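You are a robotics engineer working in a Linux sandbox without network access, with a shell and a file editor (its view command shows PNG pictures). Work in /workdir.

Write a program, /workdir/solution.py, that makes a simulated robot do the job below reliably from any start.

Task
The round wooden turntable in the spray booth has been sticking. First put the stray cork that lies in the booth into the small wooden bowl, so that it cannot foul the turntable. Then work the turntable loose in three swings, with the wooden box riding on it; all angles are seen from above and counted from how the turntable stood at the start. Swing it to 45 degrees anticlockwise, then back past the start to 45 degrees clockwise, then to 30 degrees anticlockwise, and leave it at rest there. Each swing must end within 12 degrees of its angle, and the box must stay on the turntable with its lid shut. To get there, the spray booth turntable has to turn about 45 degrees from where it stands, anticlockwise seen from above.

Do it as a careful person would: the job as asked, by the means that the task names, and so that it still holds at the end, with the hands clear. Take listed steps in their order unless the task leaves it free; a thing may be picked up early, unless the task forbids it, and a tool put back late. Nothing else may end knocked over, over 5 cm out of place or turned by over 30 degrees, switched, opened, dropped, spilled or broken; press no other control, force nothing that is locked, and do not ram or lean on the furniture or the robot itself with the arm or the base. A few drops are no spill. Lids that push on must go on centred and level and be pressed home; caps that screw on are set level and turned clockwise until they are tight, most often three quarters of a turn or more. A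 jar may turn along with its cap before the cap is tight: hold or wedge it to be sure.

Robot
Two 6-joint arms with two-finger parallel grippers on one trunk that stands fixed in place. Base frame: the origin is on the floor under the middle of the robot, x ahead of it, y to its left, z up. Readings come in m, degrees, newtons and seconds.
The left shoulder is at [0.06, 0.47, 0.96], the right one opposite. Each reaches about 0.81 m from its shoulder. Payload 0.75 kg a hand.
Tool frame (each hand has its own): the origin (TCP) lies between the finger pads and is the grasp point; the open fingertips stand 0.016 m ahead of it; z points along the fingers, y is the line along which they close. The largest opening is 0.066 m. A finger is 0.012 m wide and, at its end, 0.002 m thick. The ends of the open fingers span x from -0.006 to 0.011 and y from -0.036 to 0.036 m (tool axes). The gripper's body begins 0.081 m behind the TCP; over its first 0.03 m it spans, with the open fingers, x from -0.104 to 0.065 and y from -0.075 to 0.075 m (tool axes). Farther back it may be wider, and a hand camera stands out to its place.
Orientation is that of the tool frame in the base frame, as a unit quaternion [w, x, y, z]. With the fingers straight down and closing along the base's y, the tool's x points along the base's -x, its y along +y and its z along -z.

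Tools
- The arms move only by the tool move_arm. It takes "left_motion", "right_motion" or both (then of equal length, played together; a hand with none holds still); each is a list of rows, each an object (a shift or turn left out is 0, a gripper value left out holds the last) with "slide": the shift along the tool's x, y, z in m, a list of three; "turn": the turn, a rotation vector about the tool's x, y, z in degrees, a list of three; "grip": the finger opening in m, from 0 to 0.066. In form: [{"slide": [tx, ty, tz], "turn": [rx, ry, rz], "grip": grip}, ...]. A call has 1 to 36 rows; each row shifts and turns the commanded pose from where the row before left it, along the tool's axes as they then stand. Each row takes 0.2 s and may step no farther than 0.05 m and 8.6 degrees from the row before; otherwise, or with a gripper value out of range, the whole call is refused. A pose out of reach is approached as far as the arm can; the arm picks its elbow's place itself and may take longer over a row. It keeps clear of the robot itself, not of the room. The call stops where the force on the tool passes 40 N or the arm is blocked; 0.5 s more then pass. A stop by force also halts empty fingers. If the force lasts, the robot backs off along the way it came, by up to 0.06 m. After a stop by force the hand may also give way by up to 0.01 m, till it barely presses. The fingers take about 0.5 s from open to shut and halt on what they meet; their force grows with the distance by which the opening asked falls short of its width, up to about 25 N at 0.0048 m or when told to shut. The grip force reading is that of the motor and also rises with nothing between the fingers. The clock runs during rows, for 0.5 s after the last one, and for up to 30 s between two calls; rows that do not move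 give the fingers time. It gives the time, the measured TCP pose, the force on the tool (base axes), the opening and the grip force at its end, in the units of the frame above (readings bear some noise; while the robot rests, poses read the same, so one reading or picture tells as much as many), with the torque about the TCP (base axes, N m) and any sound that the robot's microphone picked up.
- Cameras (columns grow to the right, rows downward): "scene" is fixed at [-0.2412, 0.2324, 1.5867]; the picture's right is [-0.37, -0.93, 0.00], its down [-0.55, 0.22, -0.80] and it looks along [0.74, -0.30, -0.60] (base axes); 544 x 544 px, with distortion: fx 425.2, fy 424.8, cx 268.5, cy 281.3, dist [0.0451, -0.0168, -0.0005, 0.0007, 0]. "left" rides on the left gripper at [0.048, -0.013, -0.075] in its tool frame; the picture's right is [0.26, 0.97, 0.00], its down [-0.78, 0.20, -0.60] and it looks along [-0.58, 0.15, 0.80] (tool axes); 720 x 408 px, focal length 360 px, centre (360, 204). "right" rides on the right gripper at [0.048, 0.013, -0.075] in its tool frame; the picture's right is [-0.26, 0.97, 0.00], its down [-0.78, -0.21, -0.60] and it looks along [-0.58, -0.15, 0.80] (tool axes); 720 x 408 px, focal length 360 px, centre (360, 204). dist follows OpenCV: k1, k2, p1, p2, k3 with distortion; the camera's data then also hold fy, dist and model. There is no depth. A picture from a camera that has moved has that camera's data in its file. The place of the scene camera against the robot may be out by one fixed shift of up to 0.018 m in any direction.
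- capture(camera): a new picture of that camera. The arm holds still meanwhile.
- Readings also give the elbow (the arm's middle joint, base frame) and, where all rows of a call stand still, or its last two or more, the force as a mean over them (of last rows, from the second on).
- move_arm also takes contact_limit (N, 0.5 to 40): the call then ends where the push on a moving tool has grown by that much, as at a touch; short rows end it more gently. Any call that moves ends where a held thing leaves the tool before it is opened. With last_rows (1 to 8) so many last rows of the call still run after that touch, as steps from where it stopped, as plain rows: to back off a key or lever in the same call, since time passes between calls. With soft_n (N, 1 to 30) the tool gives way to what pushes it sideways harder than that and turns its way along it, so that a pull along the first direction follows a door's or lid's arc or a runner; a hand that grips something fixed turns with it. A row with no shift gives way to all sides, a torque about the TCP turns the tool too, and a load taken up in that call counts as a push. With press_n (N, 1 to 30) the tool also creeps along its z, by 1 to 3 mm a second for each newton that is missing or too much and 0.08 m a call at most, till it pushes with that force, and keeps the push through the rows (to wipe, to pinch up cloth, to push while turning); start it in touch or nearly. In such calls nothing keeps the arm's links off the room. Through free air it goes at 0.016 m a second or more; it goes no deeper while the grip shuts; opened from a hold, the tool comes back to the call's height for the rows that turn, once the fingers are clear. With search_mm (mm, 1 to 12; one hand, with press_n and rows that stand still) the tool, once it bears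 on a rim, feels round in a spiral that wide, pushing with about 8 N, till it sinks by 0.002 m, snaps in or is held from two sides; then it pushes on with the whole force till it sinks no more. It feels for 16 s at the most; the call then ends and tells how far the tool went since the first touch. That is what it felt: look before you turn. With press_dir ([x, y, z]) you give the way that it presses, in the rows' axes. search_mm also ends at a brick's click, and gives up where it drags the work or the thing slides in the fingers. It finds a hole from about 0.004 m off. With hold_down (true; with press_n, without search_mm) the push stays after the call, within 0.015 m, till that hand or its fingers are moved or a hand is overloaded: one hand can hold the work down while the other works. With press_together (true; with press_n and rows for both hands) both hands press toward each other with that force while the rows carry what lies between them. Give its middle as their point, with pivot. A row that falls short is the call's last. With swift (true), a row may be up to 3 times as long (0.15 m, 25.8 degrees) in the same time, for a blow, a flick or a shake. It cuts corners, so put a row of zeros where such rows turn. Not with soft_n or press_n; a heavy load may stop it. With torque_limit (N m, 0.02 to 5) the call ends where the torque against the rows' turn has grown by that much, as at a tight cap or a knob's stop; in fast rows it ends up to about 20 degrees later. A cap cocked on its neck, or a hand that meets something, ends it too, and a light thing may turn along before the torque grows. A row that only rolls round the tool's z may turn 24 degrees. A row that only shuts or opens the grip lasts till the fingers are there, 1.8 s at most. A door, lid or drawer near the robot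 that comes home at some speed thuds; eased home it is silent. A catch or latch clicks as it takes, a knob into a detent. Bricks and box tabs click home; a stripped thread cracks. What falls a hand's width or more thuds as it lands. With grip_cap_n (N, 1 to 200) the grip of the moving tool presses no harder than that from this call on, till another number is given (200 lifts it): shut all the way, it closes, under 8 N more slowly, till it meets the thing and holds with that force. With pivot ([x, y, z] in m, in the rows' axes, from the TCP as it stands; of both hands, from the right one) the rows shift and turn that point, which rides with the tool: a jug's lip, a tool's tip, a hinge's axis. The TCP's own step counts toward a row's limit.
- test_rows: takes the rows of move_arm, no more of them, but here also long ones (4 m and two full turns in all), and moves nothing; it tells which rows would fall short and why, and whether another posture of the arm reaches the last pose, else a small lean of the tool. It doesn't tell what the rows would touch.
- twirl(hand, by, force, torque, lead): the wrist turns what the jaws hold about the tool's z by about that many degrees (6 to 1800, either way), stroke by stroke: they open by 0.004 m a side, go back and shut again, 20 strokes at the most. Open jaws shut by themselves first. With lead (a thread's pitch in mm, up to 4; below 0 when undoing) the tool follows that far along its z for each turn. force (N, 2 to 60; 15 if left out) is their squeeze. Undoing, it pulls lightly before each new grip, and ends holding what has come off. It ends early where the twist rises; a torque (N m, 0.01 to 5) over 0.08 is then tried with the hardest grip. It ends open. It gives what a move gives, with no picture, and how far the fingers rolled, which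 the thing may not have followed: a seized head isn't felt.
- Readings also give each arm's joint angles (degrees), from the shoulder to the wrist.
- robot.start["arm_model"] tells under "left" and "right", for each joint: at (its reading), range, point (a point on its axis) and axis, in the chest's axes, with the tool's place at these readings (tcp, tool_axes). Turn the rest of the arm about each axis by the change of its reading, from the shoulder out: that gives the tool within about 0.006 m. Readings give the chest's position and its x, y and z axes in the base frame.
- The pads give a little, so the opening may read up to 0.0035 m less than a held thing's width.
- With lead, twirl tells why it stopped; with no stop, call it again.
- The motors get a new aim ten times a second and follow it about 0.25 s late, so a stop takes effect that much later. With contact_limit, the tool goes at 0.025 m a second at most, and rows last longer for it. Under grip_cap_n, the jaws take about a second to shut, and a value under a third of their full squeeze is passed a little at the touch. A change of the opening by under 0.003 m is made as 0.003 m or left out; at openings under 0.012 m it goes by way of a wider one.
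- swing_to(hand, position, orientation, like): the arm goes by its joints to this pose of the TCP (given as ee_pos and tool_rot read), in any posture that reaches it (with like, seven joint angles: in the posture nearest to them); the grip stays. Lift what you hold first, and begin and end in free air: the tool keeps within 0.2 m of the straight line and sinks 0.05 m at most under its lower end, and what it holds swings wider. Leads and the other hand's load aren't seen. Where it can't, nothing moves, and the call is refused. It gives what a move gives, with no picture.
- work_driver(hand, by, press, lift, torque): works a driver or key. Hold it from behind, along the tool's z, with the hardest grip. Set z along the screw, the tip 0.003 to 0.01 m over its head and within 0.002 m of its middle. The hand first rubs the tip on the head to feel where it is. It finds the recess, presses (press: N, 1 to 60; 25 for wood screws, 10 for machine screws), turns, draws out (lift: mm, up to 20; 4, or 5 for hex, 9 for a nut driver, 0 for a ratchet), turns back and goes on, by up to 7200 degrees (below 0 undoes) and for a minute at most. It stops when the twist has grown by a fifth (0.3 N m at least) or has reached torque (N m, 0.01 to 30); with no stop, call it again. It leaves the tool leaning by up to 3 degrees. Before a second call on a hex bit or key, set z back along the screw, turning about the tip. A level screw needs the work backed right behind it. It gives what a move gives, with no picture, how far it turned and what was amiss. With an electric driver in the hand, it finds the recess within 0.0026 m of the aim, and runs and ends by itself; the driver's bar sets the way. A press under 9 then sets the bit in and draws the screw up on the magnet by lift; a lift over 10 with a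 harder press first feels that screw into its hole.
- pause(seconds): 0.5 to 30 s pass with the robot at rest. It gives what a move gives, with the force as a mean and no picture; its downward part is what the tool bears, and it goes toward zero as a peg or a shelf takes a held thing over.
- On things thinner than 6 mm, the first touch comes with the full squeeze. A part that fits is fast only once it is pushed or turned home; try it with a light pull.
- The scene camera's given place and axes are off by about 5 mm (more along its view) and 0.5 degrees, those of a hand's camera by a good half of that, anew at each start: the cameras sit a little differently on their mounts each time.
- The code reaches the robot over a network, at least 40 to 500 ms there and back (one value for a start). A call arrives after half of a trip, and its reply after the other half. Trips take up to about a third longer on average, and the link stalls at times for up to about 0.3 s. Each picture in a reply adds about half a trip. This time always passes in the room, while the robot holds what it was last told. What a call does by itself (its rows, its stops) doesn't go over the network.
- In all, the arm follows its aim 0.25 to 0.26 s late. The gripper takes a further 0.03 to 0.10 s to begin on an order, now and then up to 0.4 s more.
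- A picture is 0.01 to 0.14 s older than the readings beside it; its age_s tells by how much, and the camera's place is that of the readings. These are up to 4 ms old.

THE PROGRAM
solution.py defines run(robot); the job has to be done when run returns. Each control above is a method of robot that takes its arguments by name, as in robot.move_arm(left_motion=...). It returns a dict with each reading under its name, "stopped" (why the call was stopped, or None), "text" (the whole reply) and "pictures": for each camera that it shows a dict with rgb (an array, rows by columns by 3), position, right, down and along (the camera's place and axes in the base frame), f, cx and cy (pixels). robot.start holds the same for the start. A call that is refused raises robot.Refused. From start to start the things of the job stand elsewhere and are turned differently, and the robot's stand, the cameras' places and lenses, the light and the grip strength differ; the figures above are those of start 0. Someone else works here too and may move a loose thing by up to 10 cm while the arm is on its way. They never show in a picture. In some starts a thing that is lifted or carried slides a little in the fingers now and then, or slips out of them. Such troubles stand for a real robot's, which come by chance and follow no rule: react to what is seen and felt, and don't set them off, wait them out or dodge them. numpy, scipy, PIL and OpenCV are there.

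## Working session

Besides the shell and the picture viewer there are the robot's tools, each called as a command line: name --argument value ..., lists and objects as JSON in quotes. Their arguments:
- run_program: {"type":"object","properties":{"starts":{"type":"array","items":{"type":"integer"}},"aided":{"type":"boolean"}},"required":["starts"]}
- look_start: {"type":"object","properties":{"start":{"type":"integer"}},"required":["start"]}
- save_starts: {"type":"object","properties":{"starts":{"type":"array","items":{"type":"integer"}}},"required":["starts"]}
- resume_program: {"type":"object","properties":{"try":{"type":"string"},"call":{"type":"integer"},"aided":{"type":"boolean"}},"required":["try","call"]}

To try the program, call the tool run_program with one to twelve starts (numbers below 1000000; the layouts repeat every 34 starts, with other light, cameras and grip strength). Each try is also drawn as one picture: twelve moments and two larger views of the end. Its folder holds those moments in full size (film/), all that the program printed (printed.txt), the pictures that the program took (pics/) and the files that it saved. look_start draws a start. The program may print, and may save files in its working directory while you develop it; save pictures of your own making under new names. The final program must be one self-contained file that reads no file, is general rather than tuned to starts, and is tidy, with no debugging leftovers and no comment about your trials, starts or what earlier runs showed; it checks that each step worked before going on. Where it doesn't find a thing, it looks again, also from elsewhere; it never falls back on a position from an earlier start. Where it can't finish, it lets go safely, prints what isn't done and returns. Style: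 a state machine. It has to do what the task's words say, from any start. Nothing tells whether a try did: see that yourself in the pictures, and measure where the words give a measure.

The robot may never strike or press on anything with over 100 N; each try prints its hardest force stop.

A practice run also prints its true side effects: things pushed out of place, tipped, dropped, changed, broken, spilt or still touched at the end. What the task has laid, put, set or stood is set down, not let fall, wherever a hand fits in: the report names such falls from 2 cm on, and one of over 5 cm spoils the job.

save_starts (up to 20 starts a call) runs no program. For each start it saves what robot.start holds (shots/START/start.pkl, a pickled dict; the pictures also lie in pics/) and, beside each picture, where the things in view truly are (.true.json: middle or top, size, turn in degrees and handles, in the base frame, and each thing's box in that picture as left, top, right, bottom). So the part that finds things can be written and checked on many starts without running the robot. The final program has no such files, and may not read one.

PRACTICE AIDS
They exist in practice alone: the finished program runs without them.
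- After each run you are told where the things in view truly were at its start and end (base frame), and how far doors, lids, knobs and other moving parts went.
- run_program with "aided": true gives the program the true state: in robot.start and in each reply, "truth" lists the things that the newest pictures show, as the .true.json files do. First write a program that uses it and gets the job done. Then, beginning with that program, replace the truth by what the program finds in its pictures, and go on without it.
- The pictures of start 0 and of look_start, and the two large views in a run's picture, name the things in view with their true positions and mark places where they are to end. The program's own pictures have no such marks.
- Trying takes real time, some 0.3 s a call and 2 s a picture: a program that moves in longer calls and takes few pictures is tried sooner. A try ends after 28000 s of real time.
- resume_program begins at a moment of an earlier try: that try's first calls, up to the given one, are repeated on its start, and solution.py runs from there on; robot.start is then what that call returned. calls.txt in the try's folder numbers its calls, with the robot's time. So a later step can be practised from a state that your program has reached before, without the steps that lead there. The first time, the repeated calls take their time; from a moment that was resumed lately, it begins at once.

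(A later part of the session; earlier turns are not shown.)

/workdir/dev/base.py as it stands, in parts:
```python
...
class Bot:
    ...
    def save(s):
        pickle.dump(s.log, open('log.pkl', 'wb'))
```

View /tmp/v20411b.png

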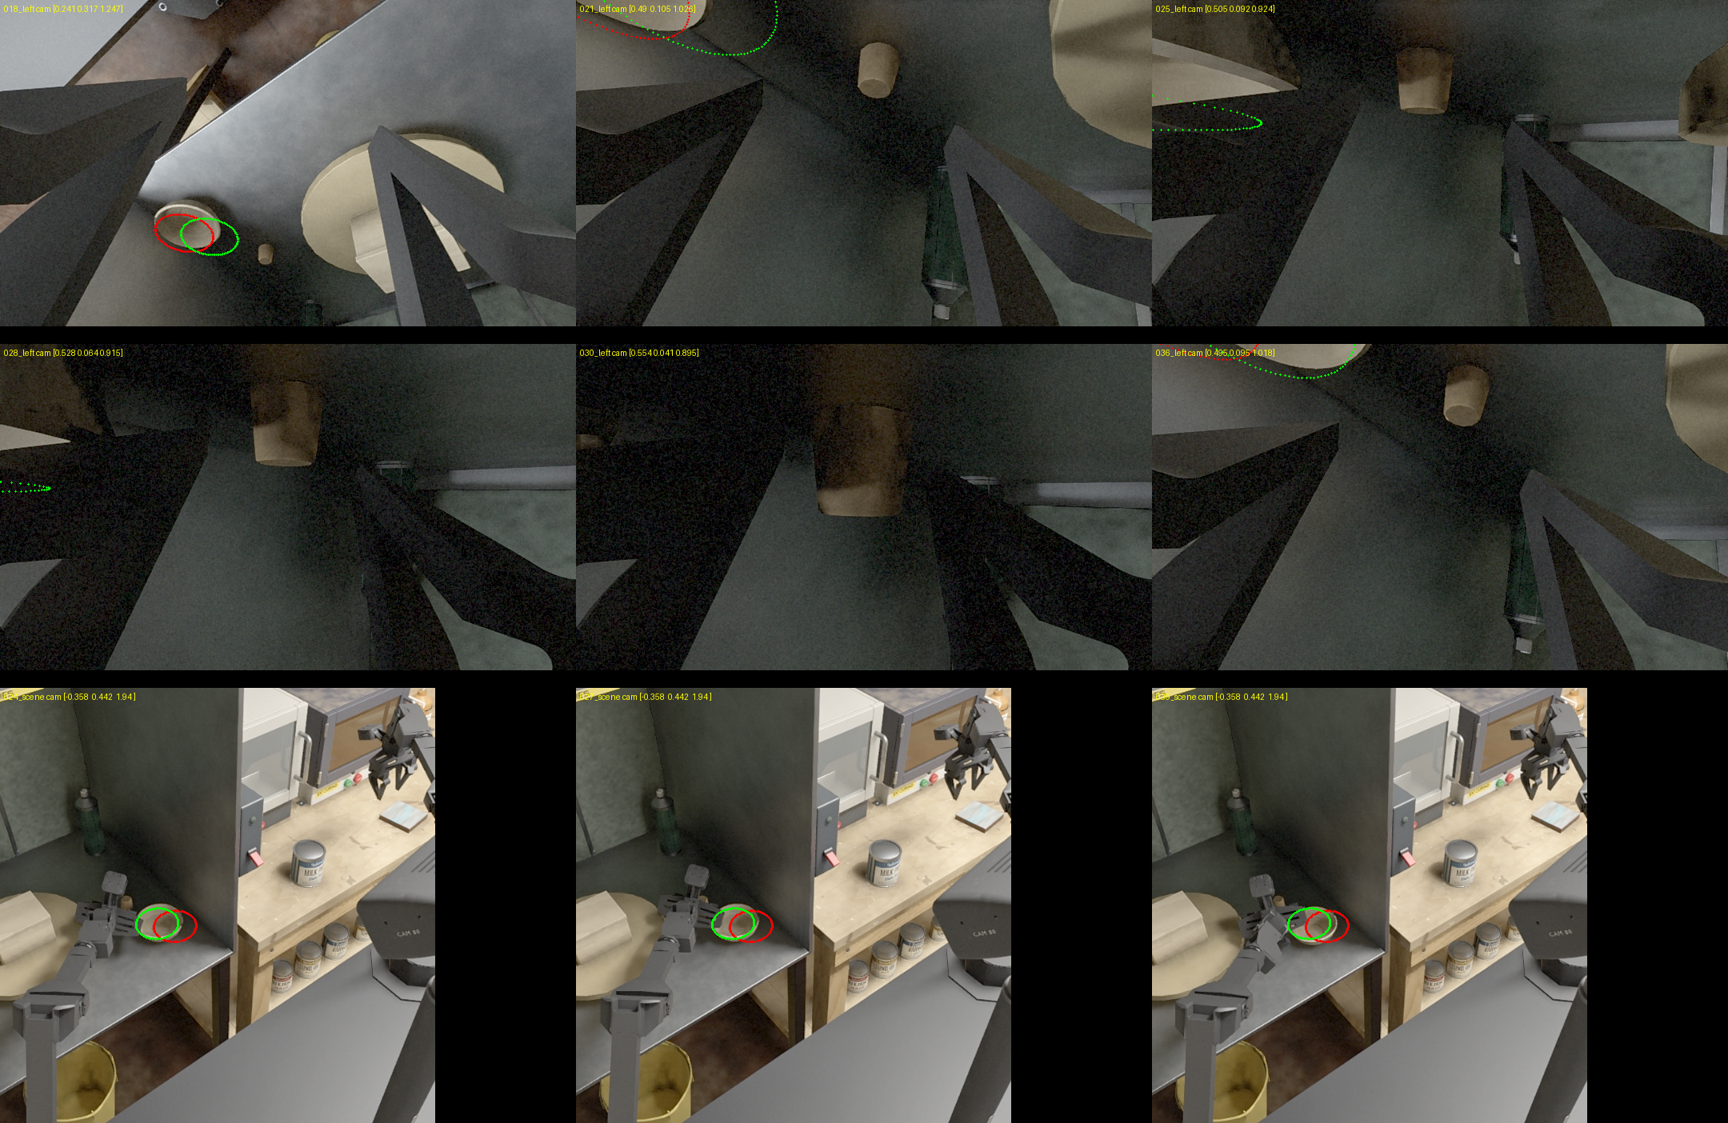

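run_program --starts '[20412,20413,20414,20415,20416,20417,20418,20419,20421,20424,20429]'

```text
start 20412: the program ran to its end; ended at 209 s after 106 calls; force stops 0; side effects: none; picture: runs/039_start20412/film.png
truly, at the start (base frame, m): bottle cork middle [0.518, 0.073, 0.887], turned -126.0 degrees; nut bowl middle [0.568, -0.058, 0.891], turned 148.0 degrees; spray booth turntable middle [0.69, 0.25, 0.906], turned to 0.0 degrees (shut 0.0, open 360.0); spray booth fan switch middle [0.381, -0.18, 1.156], turned to -0.0 degrees (shut 0.0, open 50.0); keepsake box lid middle [0.688, 0.25, 0.996], turned to -0.0 degrees (shut 0.0, open 100.0)
truly, at the end (base frame, m): nut bowl middle [0.568, -0.058, 0.891], turned 148.0 degrees; spray booth turntable middle [0.69, 0.25, 0.906], turned to 30.6 degrees (shut 0.0, open 360.0); spray booth fan switch middle [0.381, -0.18, 1.156], turned to -0.0 degrees (shut 0.0, open 50.0); keepsake box lid middle [0.688, 0.249, 0.996], turned to -0.0 degrees (shut 0.0, open 100.0); keepsake box middle [0.69, 0.25, 0.954], turned -59.0 degrees; settled paint tin middle [0.47, -0.45, 0.927], turned -90.0 degrees
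truly, parts that move: spray booth turntable turns from 0 (shut) to 360 (open) degrees: 0 at the start, -46.1 to 43.6 on the way, 30.6 at the end; spray booth fan switch turns from 0 (shut) to 50 (open) degrees: -0 at the start, -0 to -0 on the way, -0 at the end; keepsake box lid turns from 0 (shut) to 100 (open) degrees: -0 at the start, -0 to -0 on the way, -0 at the end; lacquer spray can button slides from 0 (shut) to 3 (open) mm: -0 at the start, -0 to -0 on the way, -0 at the end; tin shaker start button slides from 0 (shut) to 4 (open) mm: -0 at the start, -0 to -0 on the way, -0 at the end
'carry_cork' was stopped: stopped in row 4 (left hand): the held thing left the tool; the commanded pose is now the measured one
The cork has left the fingers; looking for it.
The swing to 45 degrees ended at 42.
The swing to -45 degrees ended at -40.
The swing to 30 degrees ended at 30.
Done: the cork is in the bowl and the turntable has made its three swings.

start 20413: the program ran to its end; ended at 148 s after 74 calls; force stops 0; side effects: none; picture: runs/039_start20413/film.png
truly, at the start (base frame, m): bottle cork middle [0.447, 0.115, 0.887], turned -18.0 degrees; nut bowl middle [0.475, -0.066, 0.891], turned 121.0 degrees; spray booth turntable middle [0.69, 0.25, 0.906], turned to 0.0 degrees (shut 0.0, open 360.0); spray booth fan switch middle [0.381, -0.18, 1.156], turned to -0.0 degrees (shut 0.0, open 50.0); keepsake box lid middle [0.688, 0.25, 0.996], turned to -0.0 degrees (shut 0.0, open 100.0); keepsake box middle [0.69, 0.25, 0.954], turned -90.0 degrees
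truly, at the end (base frame, m): bottle cork middle [0.47, -0.067, 0.894], turned -29.0 degrees; nut bowl middle [0.475, -0.066, 0.891], turned 121.0 degrees; spray booth turntable middle [0.69, 0.25, 0.906], turned to 27.6 degrees (shut 0.0, open 360.0); spray booth fan switch middle [0.381, -0.18, 1.156], turned to -0.0 degrees (shut 0.0, open 50.0); keepsake box lid middle [0.688, 0.249, 0.996], turned to -0.0 degrees (shut 0.0, open 100.0); keepsake box middle [0.69, 0.25, 0.954], turned -62.0 degrees; settled paint tin middle [0.47, -0.45, 0.927], turned -90.0 degrees
truly, parts that move: spray booth turntable turns from 0 (shut) to 360 (open) degrees: 0 at the start, -45.5 to 44.7 on the way, 27.6 at the end; spray booth fan switch turns from 0 (shut) to 50 (open) degrees: -0 at the start, -0 to -0 on the way, -0 at the end; keepsake box lid turns from 0 (shut) to 100 (open) degrees: -0 at the start, -0 to -0 on the way, -0 at the end; lacquer spray can button slides from 0 (shut) to 3 (open) mm: -0 at the start, -0 to -0 on the way, -0 at the end
The swing to 45 degrees ended at 44.
The swing to -45 degrees ended at -44.
The swing to 30 degrees ended at 29.
Done: the cork is in the bowl and the turntable has made its three swings.

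start 20414: the program ran to its end; ended at 133 s after 75 calls; force stops 0; side effects: none; picture: runs/039_start20414/film.png
truly, at the start (base frame, m): bottle cork middle [0.556, 0.3, 0.887], turned -116.0 degrees; nut bowl middle [0.605, 0.041, 0.891], turned 80.0 degrees; spray booth turntable middle [0.74, 0.3, 0.906], turned to 0.0 degrees (shut 0.0, open 360.0); settled paint tin middle [0.52, -0.4, 0.927], turned -90.0 degrees; spray booth fan switch middle [0.431, -0.13, 1.156], turned to -0.0 degrees (shut 0.0, open 50.0); tin shaker door middle [0.729, -0.404, 1.101], turned to 0.0 degrees (shut 0.0, open 110.0)
truly, at the end (base frame, m): bottle cork middle [0.606, 0.041, 0.894], turned -153.0 degrees; nut bowl middle [0.605, 0.041, 0.891], turned 80.0 degrees; spray booth turntable middle [0.74, 0.3, 0.906], turned to 29.4 degrees (shut 0.0, open 360.0); settled paint tin middle [0.52, -0.4, 0.927], turned -90.0 degrees; keepsake box lid middle [0.738, 0.299, 0.996], turned to -0.0 degrees (shut 0.0, open 100.0); spray booth fan switch middle [0.431, -0.13, 1.156], turned to -0.0 degrees (shut 0.0, open 50.0); keepsake box middle [0.74, 0.3, 0.954], turned -61.0 degrees; tin shaker door middle [0.729, -0.404, 1.101], turned to 0.0 degrees (shut 0.0, open 110.0)
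truly, parts that move: spray booth turntable turns from 0 (shut) to 360 (open) degrees: 0 at the start, -47.6 to 47.2 on the way, 29.4 at the end; spray booth fan switch turns from 0 (shut) to 50 (open) degrees: -0 at the start, -0 to -0 on the way, -0 at the end; tin shaker door turns from 0 (shut) to 110 (open) degrees: 0 at the start, 0 to 0 on the way, 0 at the end; keepsake box lid turns from 0 (shut) to 100 (open) degrees: -0 at the start, -0 to -0 on the way, -0 at the end; lacquer spray can button slides from 0 (shut) to 3 (open) mm: -0 at the start, -0 to -0 on the way, -0 at the end; tin shaker start button slides from 0 (shut) to 4 (open) mm: -0 at the start, -0 to -0 on the way, -0 at the end
The swing to 45 degrees ended at 46.
The swing to -45 degrees ended at -45.
The swing to 30 degrees ended at 30.
Done: the cork is in the bowl and the turntable has made its three swings.

start 20415: the program ran to its end; ended at 155 s after 84 calls; force stops 0; side effects: none; picture: runs/039_start20415/film.png
truly, at the start (base frame, m): bottle cork middle [0.493, 0.189, 0.887], turned -20.0 degrees; nut bowl middle [0.587, 0.001, 0.891], turned -3.0 degrees; spray booth turntable middle [0.74, 0.25, 0.906], turned to 0.0 degrees (shut 0.0, open 360.0); spray booth fan switch middle [0.431, -0.18, 1.156], turned to -0.0 degrees (shut 0.0, open 50.0)
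truly, at the end (base frame, m): bottle cork middle [0.589, -0.001, 0.894], turned -25.0 degrees; nut bowl middle [0.587, 0.001, 0.891], turned -3.0 degrees; spray booth turntable middle [0.74, 0.25, 0.906], turned to 29.3 degrees (shut 0.0, open 360.0); spray booth fan switch middle [0.431, -0.18, 1.156], turned to -0.0 degrees (shut 0.0, open 50.0); keepsake box lid middle [0.738, 0.249, 0.996], turned to -0.0 degrees (shut 0.0, open 100.0); keepsake box middle [0.74, 0.25, 0.954], turned -61.0 degrees; settled paint tin middle [0.52, -0.45, 0.927], turned -90.0 degrees
truly, parts that move: spray booth turntable turns from 0 (shut) to 360 (open) degrees: 0 at the start, -45.6 to 46.3 on the way, 29.3 at the end; spray booth fan switch turns from 0 (shut) to 50 (open) degrees: -0 at the start, -0 to -0 on the way, -0 at the end; keepsake box lid turns from 0 (shut) to 100 (open) degrees: -0 at the start, -0 to -0 on the way, -0 at the end; lacquer spray can button slides from 0 (shut) to 3 (open) mm: -0 at the start, -0 to -0 on the way, -0 at the end
The swing to 45 degrees ended at 46.
The swing to -45 degrees ended at -43.
The swing to 30 degrees ended at 31.
Done: the cork is in the bowl and the turntable has made its three swings.

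start 20416: the program ran to its end; ended at 130 s after 73 calls; force stops 0; side effects: none; picture: runs/039_start20416/film.png
truly, at the start (base frame, m): bottle cork middle [0.379, 0.237, 0.887], turned 71.0 degrees; nut bowl middle [0.588, 0.026, 0.891], turned -4.0 degrees; spray booth turntable middle [0.64, 0.25, 0.906], turned to 0.0 degrees (shut 0.0, open 360.0); settled paint tin middle [0.42, -0.45, 0.927], turned -90.0 degrees; spray booth fan switch middle [0.331, -0.18, 1.156], turned to -0.0 degrees (shut 0.0, open 50.0); tin shaker door middle [0.629, -0.454, 1.101], turned to 0.0 degrees (shut 0.0, open 110.0); keepsake box lid middle [0.638, 0.25, 0.996], turned to -0.0 degrees (shut 0.0, open 100.0); keepsake box middle [0.64, 0.25, 0.954], turned -90.0 degrees; tin shaker stop button middle [0.634, -0.472, 0.912], slid to -0.0 (shut 0.0, open 0.004); tin shaker start button middle [0.634, -0.428, 0.912], slid to -0.0 (shut 0.0, open 0.004)
truly, at the end (base frame, m): bottle cork middle [0.587, 0.025, 0.894], turned 66.0 degrees; nut bowl middle [0.588, 0.026, 0.891], turned -4.0 degrees; spray booth turntable middle [0.64, 0.25, 0.906], turned to 31.9 degrees (shut 0.0, open 360.0); settled paint tin middle [0.42, -0.45, 0.927], turned -90.0 degrees; spray booth fan switch middle [0.331, -0.18, 1.156], turned to -0.0 degrees (shut 0.0, open 50.0); tin shaker door middle [0.629, -0.454, 1.101], turned to 0.0 degrees (shut 0.0, open 110.0); keepsake box lid middle [0.638, 0.249, 0.996], turned to -0.0 degrees (shut 0.0, open 100.0); keepsake box middle [0.64, 0.25, 0.954], turned -58.0 degrees; tin shaker stop button middle [0.634, -0.472, 0.912], slid to -0.0 (shut 0.0, open 0.004); tin shaker start button middle [0.634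, -0.428, 0.912], slid to -0.0 (shut 0.0, open 0.004)
truly, parts that move: spray booth turntable turns from 0 (shut) to 360 (open) degrees: 0 at the start, -43.9 to 48.4 on the way, 31.9 at the end; spray booth fan switch turns from 0 (shut) to 50 (open) degrees: -0 at the start, -0 to -0 on the way, -0 at the end; tin shaker door turns from 0 (shut) to 110 (open) degrees: 0 at the start, 0 to 0 on the way, 0 at the end; keepsake box lid turns from 0 (shut) to 100 (open) degrees: -0 at the start, -0 to -0 on the way, -0 at the end; tin shaker stop button slides from 0 (shut) to 4 (open) mm: -0 at the start, -0 to -0 on the way, -0 at the end; tin shaker start button slides from 0 (shut) to 4 (open) mm: -0 at the start, -0 to -0 on the way, -0 at the end; lacquer spray can button slides from 0 (shut) to 3 (open) mm: -0 at the start, -0 to -0 on the way, -0 at the end
The swing to 45 degrees ended at 46.
The swing to -45 degrees ended at -44.
The swing to 30 degrees ended at 30.
Done: the cork is in the bowl and the turntable has made its three swings.

start 20417: the program ran to its end; ended at 121 s after 71 calls; force stops 0; side effects: none; picture: runs/039_start20417/film.png
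truly, at the start (base frame, m): bottle cork middle [0.478, 0.096, 0.887], turned 126.0 degrees; nut bowl middle [0.608, -0.03, 0.891], turned 113.0 degrees; spray booth turntable middle [0.59, 0.3, 0.906], turned to 0.0 degrees (shut 0.0, open 360.0); settled paint tin middle [0.37, -0.4, 0.927], turned -90.0 degrees; tin shaker door middle [0.579, -0.404, 1.101], turned to 0.0 degrees (shut 0.0, open 110.0); keepsake box lid middle [0.588, 0.3, 0.996], turned to -0.0 degrees (shut 0.0, open 100.0); spray booth fan switch middle [0.281, -0.13, 1.156], turned to -0.0 degrees (shut 0.0, open 50.0); keepsake box middle [0.59, 0.3, 0.954], turned -90.0 degrees; tin shaker stop button middle [0.584, -0.422, 0.912], slid to -0.0 (shut 0.0, open 0.004); tin shaker start button middle [0.584, -0.378, 0.912], slid to -0.0 (shut 0.0, open 0.004); resin inlay tile middle [0.38, -0.8, 0.888], turned -82.0 degrees; curing box door middle [0.579, -0.805, 1.066], turned to 0.0 degrees (shut 0.0, open 110.0)
truly, at the end (base frame, m): bottle cork middle [0.608, -0.033, 0.894], turned 93.0 degrees; nut bowl middle [0.608, -0.03, 0.891], turned 113.0 degrees; spray booth turntable middle [0.59, 0.3, 0.906], turned to 27.8 degrees (shut 0.0, open 360.0); settled paint tin middle [0.37, -0.4, 0.927], turned -90.0 degrees; tin shaker door middle [0.579, -0.404, 1.101], turned to 0.0 degrees (shut 0.0, open 110.0); spray booth fan switch middle [0.281, -0.13, 1.156], turned to -0.0 degrees (shut 0.0, open 50.0); keepsake box lid middle [0.588, 0.299, 0.996], turned to -0.0 degrees (shut 0.0, open 100.0); tin shaker stop button middle [0.584, -0.422, 0.912], slid to -0.0 (shut 0.0, open 0.004); keepsake box middle [0.59, 0.3, 0.954], turned -62.0 degrees; tin shaker start button middle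 [0.584, -0.378, 0.912], slid to -0.0 (shut 0.0, open 0.004); resin inlay tile middle [0.38, -0.8, 0.888], turned -82.0 degrees; curing box door middle [0.579, -0.805, 1.066], turned to 0.0 degrees (shut 0.0, open 110.0)
truly, parts that move: spray booth turntable turns from 0 (shut) to 360 (open) degrees: 0 at the start, -47 to 46.4 on the way, 27.8 at the end; tin shaker door turns from 0 (shut) to 110 (open) degrees: 0 at the start, 0 to 0 on the way, 0 at the end; keepsake box lid turns from 0 (shut) to 100 (open) degrees: -0 at the start, -0 to -0 on the way, -0 at the end; spray booth fan switch turns from 0 (shut) to 50 (open) degrees: -0 at the start, -0 to -0 on the way, -0 at the end; tin shaker stop button slides from 0 (shut) to 4 (open) mm: -0 at the start, -0 to -0 on the way, -0 at the end; tin shaker start button slides from 0 (shut) to 4 (open) mm: -0 at the start, -0 to -0 on the way, -0 at the end; curing box door turns from 0 (shut) to 110 (open) degrees: 0 at the start, 0 to 0 on the way, 0 at the end; lacquer spray can button slides from 0 (shut) to 3 (open) mm: -0 at the start, -0 to -0 on the way, -0 at the end
The swing to 45 degrees ended at 44.
The swing to -45 degrees ended at -43.
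The swing to 30 degrees ended at 27.
Done: the cork is in the bowl and the turntable has made its three swings.

start 20418: the program ran to its end; ended at 155 s after 73 calls; force stops 0; side effects: none; picture: runs/039_start20418/film.png
truly, at the start (base frame, m): bottle cork middle [0.486, 0.167, 0.887], turned -164.0 degrees; nut bowl middle [0.614, 0.014, 0.891], turned -95.0 degrees; spray booth turntable middle [0.69, 0.3, 0.906], turned to 0.0 degrees (shut 0.0, open 360.0); settled paint tin middle [0.47, -0.4, 0.927], turned -90.0 degrees; spray booth fan switch middle [0.381, -0.13, 1.156], turned to -0.0 degrees (shut 0.0, open 50.0); tin shaker door middle [0.679, -0.404, 1.101], turned to 0.0 degrees (shut 0.0, open 110.0); keepsake box lid middle [0.688, 0.3, 0.996], turned to -0.0 degrees (shut 0.0, open 100.0)
truly, at the end (base frame, m): bottle cork middle [0.622, 0.009, 0.894], turned -169.0 degrees; nut bowl middle [0.614, 0.014, 0.891], turned -94.0 degrees; spray booth turntable middle [0.69, 0.3, 0.906], turned to 30.6 degrees (shut 0.0, open 360.0); settled paint tin middle [0.47, -0.4, 0.927], turned -90.0 degrees; spray booth fan switch middle [0.381, -0.13, 1.156], turned to -0.0 degrees (shut 0.0, open 50.0); keepsake box lid middle [0.688, 0.299, 0.996], turned to -0.0 degrees (shut 0.0, open 100.0); keepsake box middle [0.69, 0.3, 0.954], turned -59.0 degrees; tin shaker door middle [0.679, -0.404, 1.101], turned to 0.0 degrees (shut 0.0, open 110.0)
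truly, parts that move: spray booth turntable turns from 0 (shut) to 360 (open) degrees: 0 at the start, -47.6 to 46 on the way, 30.6 at the end; spray booth fan switch turns from 0 (shut) to 50 (open) degrees: -0 at the start, -0 to -0 on the way, -0 at the end; tin shaker door turns from 0 (shut) to 110 (open) degrees: 0 at the start, 0 to 0 on the way, 0 at the end; keepsake box lid turns from 0 (shut) to 100 (open) degrees: -0 at the start, -0 to -0 on the way, -0 at the end; lacquer spray can button slides from 0 (shut) to 3 (open) mm: -0 at the start, -0 to -0 on the way, -0 at the end; tin shaker start button slides from 0 (shut) to 4 (open) mm: -0 at the start, -0 to -0 on the way, -0 at the end; tin shaker stop button slides from 0 (shut) to 4 (open) mm: -0 at the start, -0 to -0 on the way, -0 at the end
The swing to 45 degrees ended at 45.
The swing to -45 degrees ended at -45.
The swing to 30 degrees ended at 31.
Done: the cork is in the bowl and the turntable has made its three swings.

start 20419: the program ran to its end; ended at 187 s after 91 calls; force stops 0; side effects: none; picture: runs/039_start20419/film.png
truly, at the start (base frame, m): bottle cork middle [0.638, 0.032, 0.887], turned -53.0 degrees; nut bowl middle [0.463, 0.087, 0.891], turned -9.0 degrees; spray booth turntable middle [0.59, 0.3, 0.906], turned to 0.0 degrees (shut 0.0, open 360.0); keepsake box lid middle [0.588, 0.3, 0.996], turned to -0.0 degrees (shut 0.0, open 100.0); keepsake box middle [0.59, 0.3, 0.954], turned -90.0 degrees; settled paint tin middle [0.37, -0.4, 0.927], turned -90.0 degrees; tin shaker door middle [0.579, -0.404, 1.101], turned to 0.0 degrees (shut 0.0, open 110.0); spray booth fan switch middle [0.281, -0.13, 1.156], turned to -0.0 degrees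 (shut 0.0, open 50.0); tin shaker stop button middle [0.584, -0.422, 0.912], slid to -0.0 (shut 0.0, open 0.004); tin shaker start button middle [0.584, -0.378, 0.912], slid to -0.0 (shut 0.0, open 0.004); resin inlay tile middle [0.38, -0.8, 0.888], turned -82.0 degrees; curing box door middle [0.579, -0.805, 1.066], turned to 0.0 degrees (shut 0.0, open 110.0)
truly, at the end (base frame, m): bottle cork middle [0.461, 0.091, 0.894], turned -66.0 degrees; nut bowl middle [0.463, 0.087, 0.891], turned -8.0 degrees; spray booth turntable middle [0.59, 0.3, 0.906], turned to 32.6 degrees (shut 0.0, open 360.0); settled paint tin middle [0.37, -0.4, 0.927], turned -90.0 degrees; tin shaker door middle [0.579, -0.404, 1.101], turned to 0.0 degrees (shut 0.0, open 110.0); spray booth fan switch middle [0.281, -0.13, 1.156], turned to -0.0 degrees (shut 0.0, open 50.0); keepsake box lid middle [0.588, 0.299, 0.996], turned to -0.0 degrees (shut 0.0, open 100.0); tin shaker stop button middle [0.584, -0.422, 0.912], slid to -0.0 (shut 0.0, open 0.004); tin shaker start button middle [0.584, -0.378, 0.912], slid to -0.0 (shut 0.0, open 0.004); keepsake box middle [0.59, 0.3, 0.954], turned -57.0 degrees; resin inlay tile middle [0.38, -0.8, 0.888], turned -82.0 degrees; curing box door middle [0.579, -0.805, 1.066], turned to 0.0 degrees (shut 0.0, open 110.0)
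truly, parts that move: spray booth turntable turns from 0 (shut) to 360 (open) degrees: 0 at the start, -45.9 to 44.3 on the way, 32.6 at the end; keepsake box lid turns from 0 (shut) to 100 (open) degrees: -0 at the start, -0 to -0 on the way, -0 at the end; tin shaker door turns from 0 (shut) to 110 (open) degrees: 0 at the start, 0 to 0 on the way, 0 at the end; spray booth fan switch turns from 0 (shut) to 50 (open) degrees: -0 at the start, -0 to -0 on the way, -0 at the end; tin shaker stop button slides from 0 (shut) to 4 (open) mm: -0 at the start, -0 to -0 on the way, -0 at the end; tin shaker start button slides from 0 (shut) to 4 (open) mm: -0 at the start, -0 to -0 on the way, -0 at the end; curing box door turns from 0 (shut) to 110 (open) degrees: 0 at the start, 0 to 0 on the way, 0 at the end; lacquer spray can button slides from 0 (shut) to 3 (open) mm: -0 at the start, -0 to -0 on the way, -0 at the end
The swing to 45 degrees ended at 44.
The swing to -45 degrees ended at -43.
The swing to 30 degrees ended at 32.
Done: the cork is in the bowl and the turntable has made its three swings.

start 20421: the program ran to its end; ended at 132 s after 74 calls; force stops 0; side effects: none; picture: runs/039_start20421/film.png
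truly, at the start (base frame, m): bottle cork middle [0.437, 0.046, 0.887], turned 70.0 degrees; nut bowl middle [0.562, -0.024, 0.891], turned 140.0 degrees; spray booth turntable middle [0.69, 0.25, 0.906], turned to 0.0 degrees (shut 0.0, open 360.0); spray booth fan switch middle [0.381, -0.18, 1.156], turned to -0.0 degrees (shut 0.0, open 50.0); keepsake box lid middle [0.688, 0.25, 0.996], turned to -0.0 degrees (shut 0.0, open 100.0)
truly, at the end (base frame, m): bottle cork middle [0.561, -0.022, 0.894], turned 73.0 degrees; nut bowl middle [0.562, -0.024, 0.891], turned 140.0 degrees; spray booth turntable middle [0.69, 0.25, 0.906], turned to 27.7 degrees (shut 0.0, open 360.0); spray booth fan switch middle [0.381, -0.18, 1.156], turned to -0.0 degrees (shut 0.0, open 50.0); keepsake box lid middle [0.688, 0.249, 0.996], turned to -0.0 degrees (shut 0.0, open 100.0); keepsake box middle [0.69, 0.25, 0.954], turned -62.0 degrees; settled paint tin middle [0.47, -0.45, 0.927], turned -90.0 degrees
truly, parts that move: spray booth turntable turns from 0 (shut) to 360 (open) degrees: 0 at the start, -46.5 to 45 on the way, 27.7 at the end; spray booth fan switch turns from 0 (shut) to 50 (open) degrees: -0 at the start, -0 to -0 on the way, -0 at the end; keepsake box lid turns from 0 (shut) to 100 (open) degrees: -0 at the start, -0 to -0 on the way, -0 at the end; lacquer spray can button slides from 0 (shut) to 3 (open) mm: -0 at the start, -0 to -0 on the way, -0 at the end
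The swing to 45 degrees ended at 44.
The swing to -45 degrees ended at -44.
The swing to 30 degrees ended at 28.
Done: the cork is in the bowl and the turntable has made its three swings.

start 20424: the program ran to its end; ended at 140 s after 80 calls; force stops 0; side effects: none; picture: runs/039_start20424/film.png
truly, at the start (base frame, m): bottle cork middle [0.479, 0.049, 0.887], turned 178.0 degrees; nut bowl middle [0.633, -0.012, 0.891], turned -169.0 degrees; spray booth turntable middle [0.74, 0.25, 0.906], turned to 0.0 degrees (shut 0.0, open 360.0); spray booth fan switch middle [0.431, -0.18, 1.156], turned to -0.0 degrees (shut 0.0, open 50.0); keepsake box lid middle [0.738, 0.25, 0.996], turned to -0.0 degrees (shut 0.0, open 100.0); keepsake box middle [0.74, 0.25, 0.954], turned -90.0 degrees
truly, at the end (base frame, m): bottle cork middle [0.643, -0.017, 0.894], turned -178.0 degrees; nut bowl middle [0.633, -0.012, 0.891], turned -169.0 degrees; spray booth turntable middle [0.74, 0.25, 0.906], turned to 29.2 degrees (shut 0.0, open 360.0); spray booth fan switch middle [0.431, -0.18, 1.156], turned to -0.0 degrees (shut 0.0, open 50.0); keepsake box lid middle [0.738, 0.249, 0.996], turned to -0.0 degrees (shut 0.0, open 100.0); keepsake box middle [0.74, 0.25, 0.954], turned -61.0 degrees; settled paint tin middle [0.52, -0.45, 0.927], turned -90.0 degrees
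truly, parts that move: spray booth turntable turns from 0 (shut) to 360 (open) degrees: 0 at the start, -51.5 to 46.4 on the way, 29.2 at the end; spray booth fan switch turns from 0 (shut) to 50 (open) degrees: -0 at the start, -0 to -0 on the way, -0 at the end; keepsake box lid turns from 0 (shut) to 100 (open) degrees: -0 at the start, -0 to -0 on the way, -0 at the end; lacquer spray can button slides from 0 (shut) to 3 (open) mm: -0 at the start, -0 to -0 on the way, -0 at the end
The swing to 45 degrees ended at 49.
The swing to -45 degrees ended at -47.
The swing to 30 degrees ended at 30.
Done: the cork is in the bowl and the turntable has made its three swings.

start 20429: the program ran to its end; ended at 125 s after 75 calls; force stops 0; side effects: none; picture: runs/039_start20429/film.png
truly, at the start (base frame, m): bottle cork middle [0.498, -0.032, 0.887], turned 104.0 degrees; nut bowl middle [0.662, 0.028, 0.891], turned -55.0 degrees; spray booth turntable middle [0.59, 0.3, 0.906], turned to 0.0 degrees (shut 0.0, open 360.0); keepsake box lid middle [0.588, 0.3, 0.996], turned to -0.0 degrees (shut 0.0, open 100.0); settled paint tin middle [0.37, -0.4, 0.927], turned -90.0 degrees; keepsake box middle [0.59, 0.3, 0.954], turned -90.0 degrees; tin shaker door middle [0.579, -0.404, 1.101], turned to 0.0 degrees (shut 0.0, open 110.0); spray booth fan switch middle [0.281, -0.13, 1.156], turned to -0.0 degrees (shut 0.0, open 50.0); tin shaker stop button middle [0.584, -0.422, 0.912], slid to -0.0 (shut 0.0, open 0.004); tin shaker start button middle [0.584, -0.378, 0.912], slid to -0.0 (shut 0.0, open 0.004); resin inlay tile middle [0.38, -0.8, 0.888], turned -82.0 degrees; curing box door middle [0.579, -0.805, 1.066], turned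 to 0.0 degrees (shut 0.0, open 110.0)
truly, at the end (base frame, m): bottle cork middle [0.671, 0.018, 0.894], turned 124.0 degrees; nut bowl middle [0.662, 0.028, 0.891], turned -55.0 degrees; spray booth turntable middle [0.59, 0.3, 0.906], turned to 26.3 degrees (shut 0.0, open 360.0); settled paint tin middle [0.37, -0.4, 0.927], turned -90.0 degrees; tin shaker door middle [0.579, -0.404, 1.101], turned to 0.0 degrees (shut 0.0, open 110.0); spray booth fan switch middle [0.281, -0.13, 1.156], turned to -0.0 degrees (shut 0.0, open 50.0); keepsake box lid middle [0.588, 0.299, 0.996], turned to -0.0 degrees (shut 0.0, open 100.0); tin shaker stop button middle [0.584, -0.422, 0.912], slid to -0.0 (shut 0.0, open 0.004); keepsake box middle [0.59, 0.3, 0.954], turned -64.0 degrees; tin shaker start button middle [0.584, -0.378, 0.912], slid to -0.0 (shut 0.0, open 0.004); resin inlay tile middle [0.38, -0.8, 0.888], turned -82.0 degrees; curing box door middle [0.579, -0.805, 1.066], turned to 0.0 degrees (shut 0.0, open 110.0)
truly, parts that move: spray booth turntable turns from 0 (shut) to 360 (open) degrees: 0 at the start, -46.7 to 44.9 on the way, 26.3 at the end; keepsake box lid turns from 0 (shut) to 100 (open) degrees: -0 at the start, -0 to -0 on the way, -0 at the end; tin shaker door turns from 0 (shut) to 110 (open) degrees: 0 at the start, 0 to 0 on the way, 0 at the end; spray booth fan switch turns from 0 (shut) to 50 (open) degrees: -0 at the start, -0 to -0 on the way, -0 at the end; tin shaker stop button slides from 0 (shut) to 4 (open) mm: -0 at the start, -0 to -0 on the way, -0 at the end; tin shaker start button slides from 0 (shut) to 4 (open) mm: -0 at the start, -0 to -0 on the way, -0 at the end; curing box door turns from 0 (shut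) to 110 (open) degrees: 0 at the start, 0 to 0 on the way, 0 at the end; lacquer spray can button slides from 0 (shut) to 3 (open) mm: -0 at the start, -0 to -0 on the way, -0 at the end
The swing to 45 degrees ended at 44.
The swing to -45 degrees ended at -43.
The swing to 30 degrees ended at 27.
Done: the cork is in the bowl and the turntable has made its three swings.
```

```bash
cd /workdir; ls runs/039_start20412/pics | grep png | tr '\n' ' '; echo; python3 - <<'E'
from PIL import Image, ImageDraw
import glob,os
fs=sorted(glob.glob('runs/039_start20412/pics/*_left.png'))
fs=fs[7:]
w,h=432,245
n=len(fs)
W=Image.new('RGB',(w*4,h*((n+3)//4)))
for i,f in enumerate(fs):
    im=Image.open(f).convert('RGB').resize((w,h))
    im=im.point(lambda v:int(255*(v/255)**0.7))
    ImageDraw.Draw(im).text((5,5),os.path.basename(f),fill=(255,255,0))
    W.paste(im,((i%4)*w,(i//4)*h))
W.save('/tmp/v20412.png')
E
```

```text
000_left.png 000_right.png 000_scene.png 005_left.png 008_left.png 010_left.png 013_left.png 015_left.png 018_left.png 020_left.png 023_left.png 025_left.png 028_scene.png 029_left.png 031_scene.png 032_left.png 034_left.png 043_left.png 046_left.png 049_left.png 051_left.png 054_scene.png 055_left.png 057_scene.png 058_left.png 060_left.png 067_left.png 069_left.png 080_left.png 083_left.png 095_left.png 108_left.png 120_left.png 130_left.png 
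```

View /tmp/v20412.png

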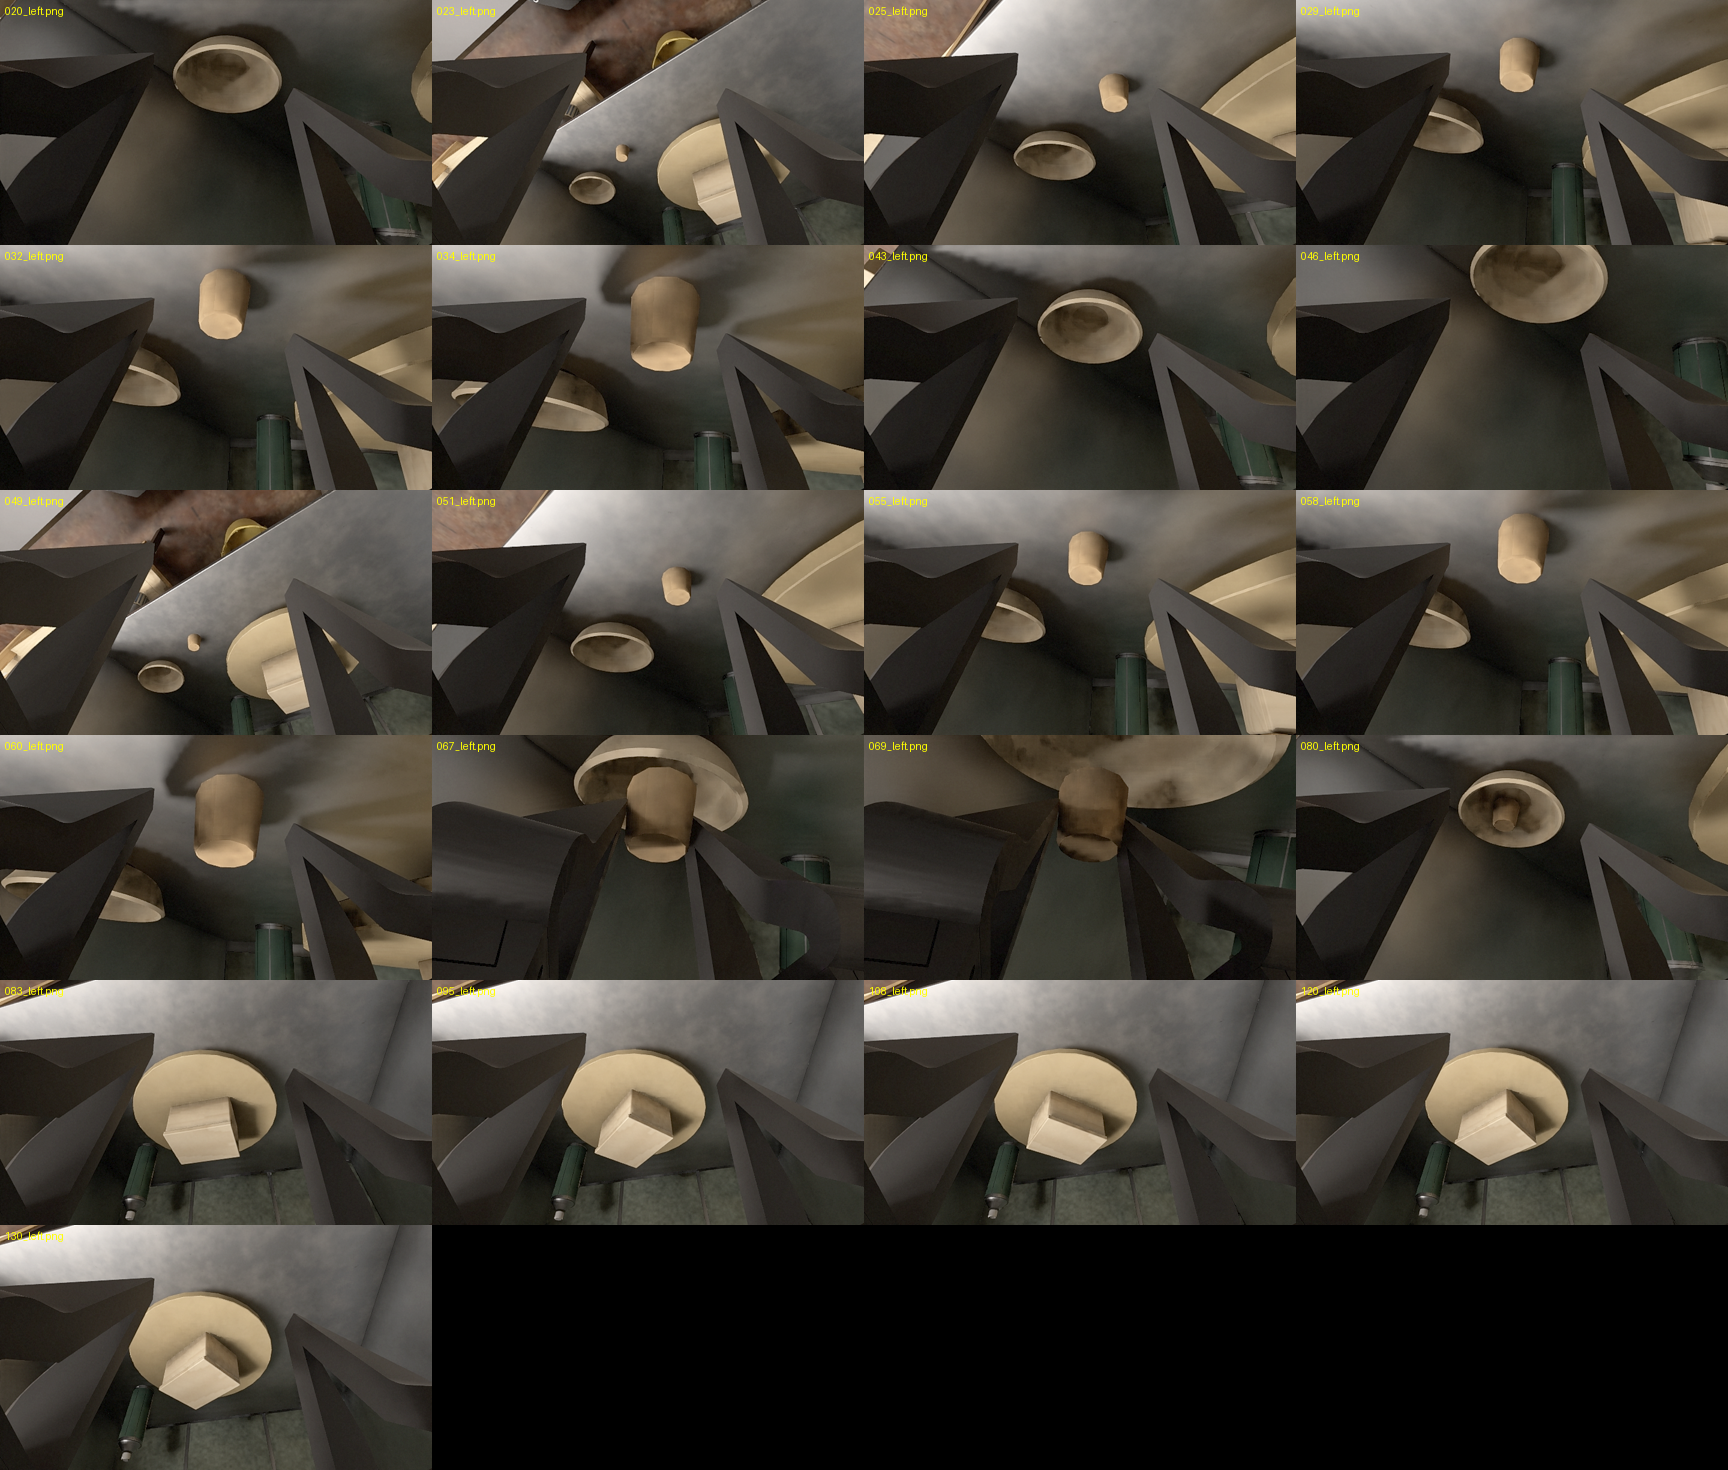

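```bash
cd /workdir; md5sum solution.py runs/039_start20429/solution.py runs/037_start20401/solution.py; python3 -m py_compile solution.py && echo compiled; grep -nE "open\(|pickle|truth|\.save\(|imwrite|imread|np\.load|TODO|debug|DEBUG|start [0-9]|trial" solution.py; grep -nE "^(import|from) " solution.py; sed -n 1,25p solution.py; tail -45 solution.py
```

```text
cc68fa3074bde58e7e066b2ca09b8e03  solution.py
cc68fa3074bde58e7e066b2ca09b8e03  runs/039_start20429/solution.py
cc68fa3074bde58e7e066b2ca09b8e03  runs/037_start20401/solution.py
compiled
7:from collections import Counter, namedtuple
8:from functools import cached_property
10:import cv2
11:import numpy as np
12:from scipy.ndimage import gaussian_filter1d, map_coordinates
13:from scipy.spatial.transform import Rotation
"""Put the cork into the bowl, then work the spray booth turntable loose in three swings.

The left hand does the job. It finds things by fitting their known outlines to its pictures, so
that close work is measured from the hand itself. It turns the disc with its shut fingertips
pressed on the top near the rim, and reads the angle off the box that rides on it.
"""
from collections import Counter, namedtuple
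from functools import cached_property

import cv2
import numpy as np
from scipy.ndimage import gaussian_filter1d, map_coordinates
from scipy.spatial.transform import Rotation

SWINGS = (45.0, -45.0, 30.0)
SWING_LIMIT = 12.0

# Sizes of the booth and its things (m). Heights are in the base frame.
FLOOR = 0.872
BOOTH_FRONT, BOOTH_BACK, BOOTH_SIDE = 0.30, 0.30, 0.385  # from the turntable's axis
DISC_RADIUS, DISC_UNDER, DISC_TOP = 0.16, 0.900, 0.918
BOX_SIZE, BOX_RADIUS = np.array([0.102, 0.132, 0.083]), 0.085
BOWL_RADIUS, BOWL_HEIGHT, BOWL_BASE = 0.0575, 0.037, 0.007
CORK_HEIGHT = 0.030
UP = np.array([0.0, 0.0, 1.0])
            return self.swing
        print(f"The swing to {goal:.0f} degrees ended at {self.angle:.0f}.")
        if short < -SWING_LIMIT:
            self.faults.append(f"the swing to {goal:.0f} degrees went too far")
            if len(self.swings_left) == 1:
                return self.swing
        self.swings_left.pop(0)
        self.visits.clear()
        return self.swing if self.swings_left else self.finish

    # ---- states: trouble and the end

    def after_stop(self, state):
        """The state to go on with when a move has ended early."""
        if state == self.swing:
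            return self.measure_swing if self.arc else self.swing
        if self.hold is not None:
            return self.carry_cork if self.holding() else self.lost_cork
        if state in (self.reach_for_cork, self.take_cork):
            return self.refind_cork
        return self.check_cork if state == self.set_down_cork else state

    def give_up(self, why):
        self.faults.append(why)
        self.visits.clear()
        return self.finish

    def finish(self):
        """Let go of the cork if it is held, lift the hand clear and report."""
        for step in (self.put_back_cork, self.rise) if self.holding() else (self.rise,):
            try:
                step()
            except (Stopped, self.robot.Refused) as why:
                self.faults.append(f"the hand could not be brought clear ({why})")
        if not self.cork_done:
            self.faults.append("the cork is not in the bowl")
        self.faults += [f"the swing to {goal:.0f} degrees was not made" for goal in self.swings_left]
        if self.faults:
            print("Not done: " + "; ".join(self.faults) + ".")
        else:
            print("Done: the cork is in the bowl and the turntable has made its three swings.")


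def run(robot):
    Job(robot).run()
```

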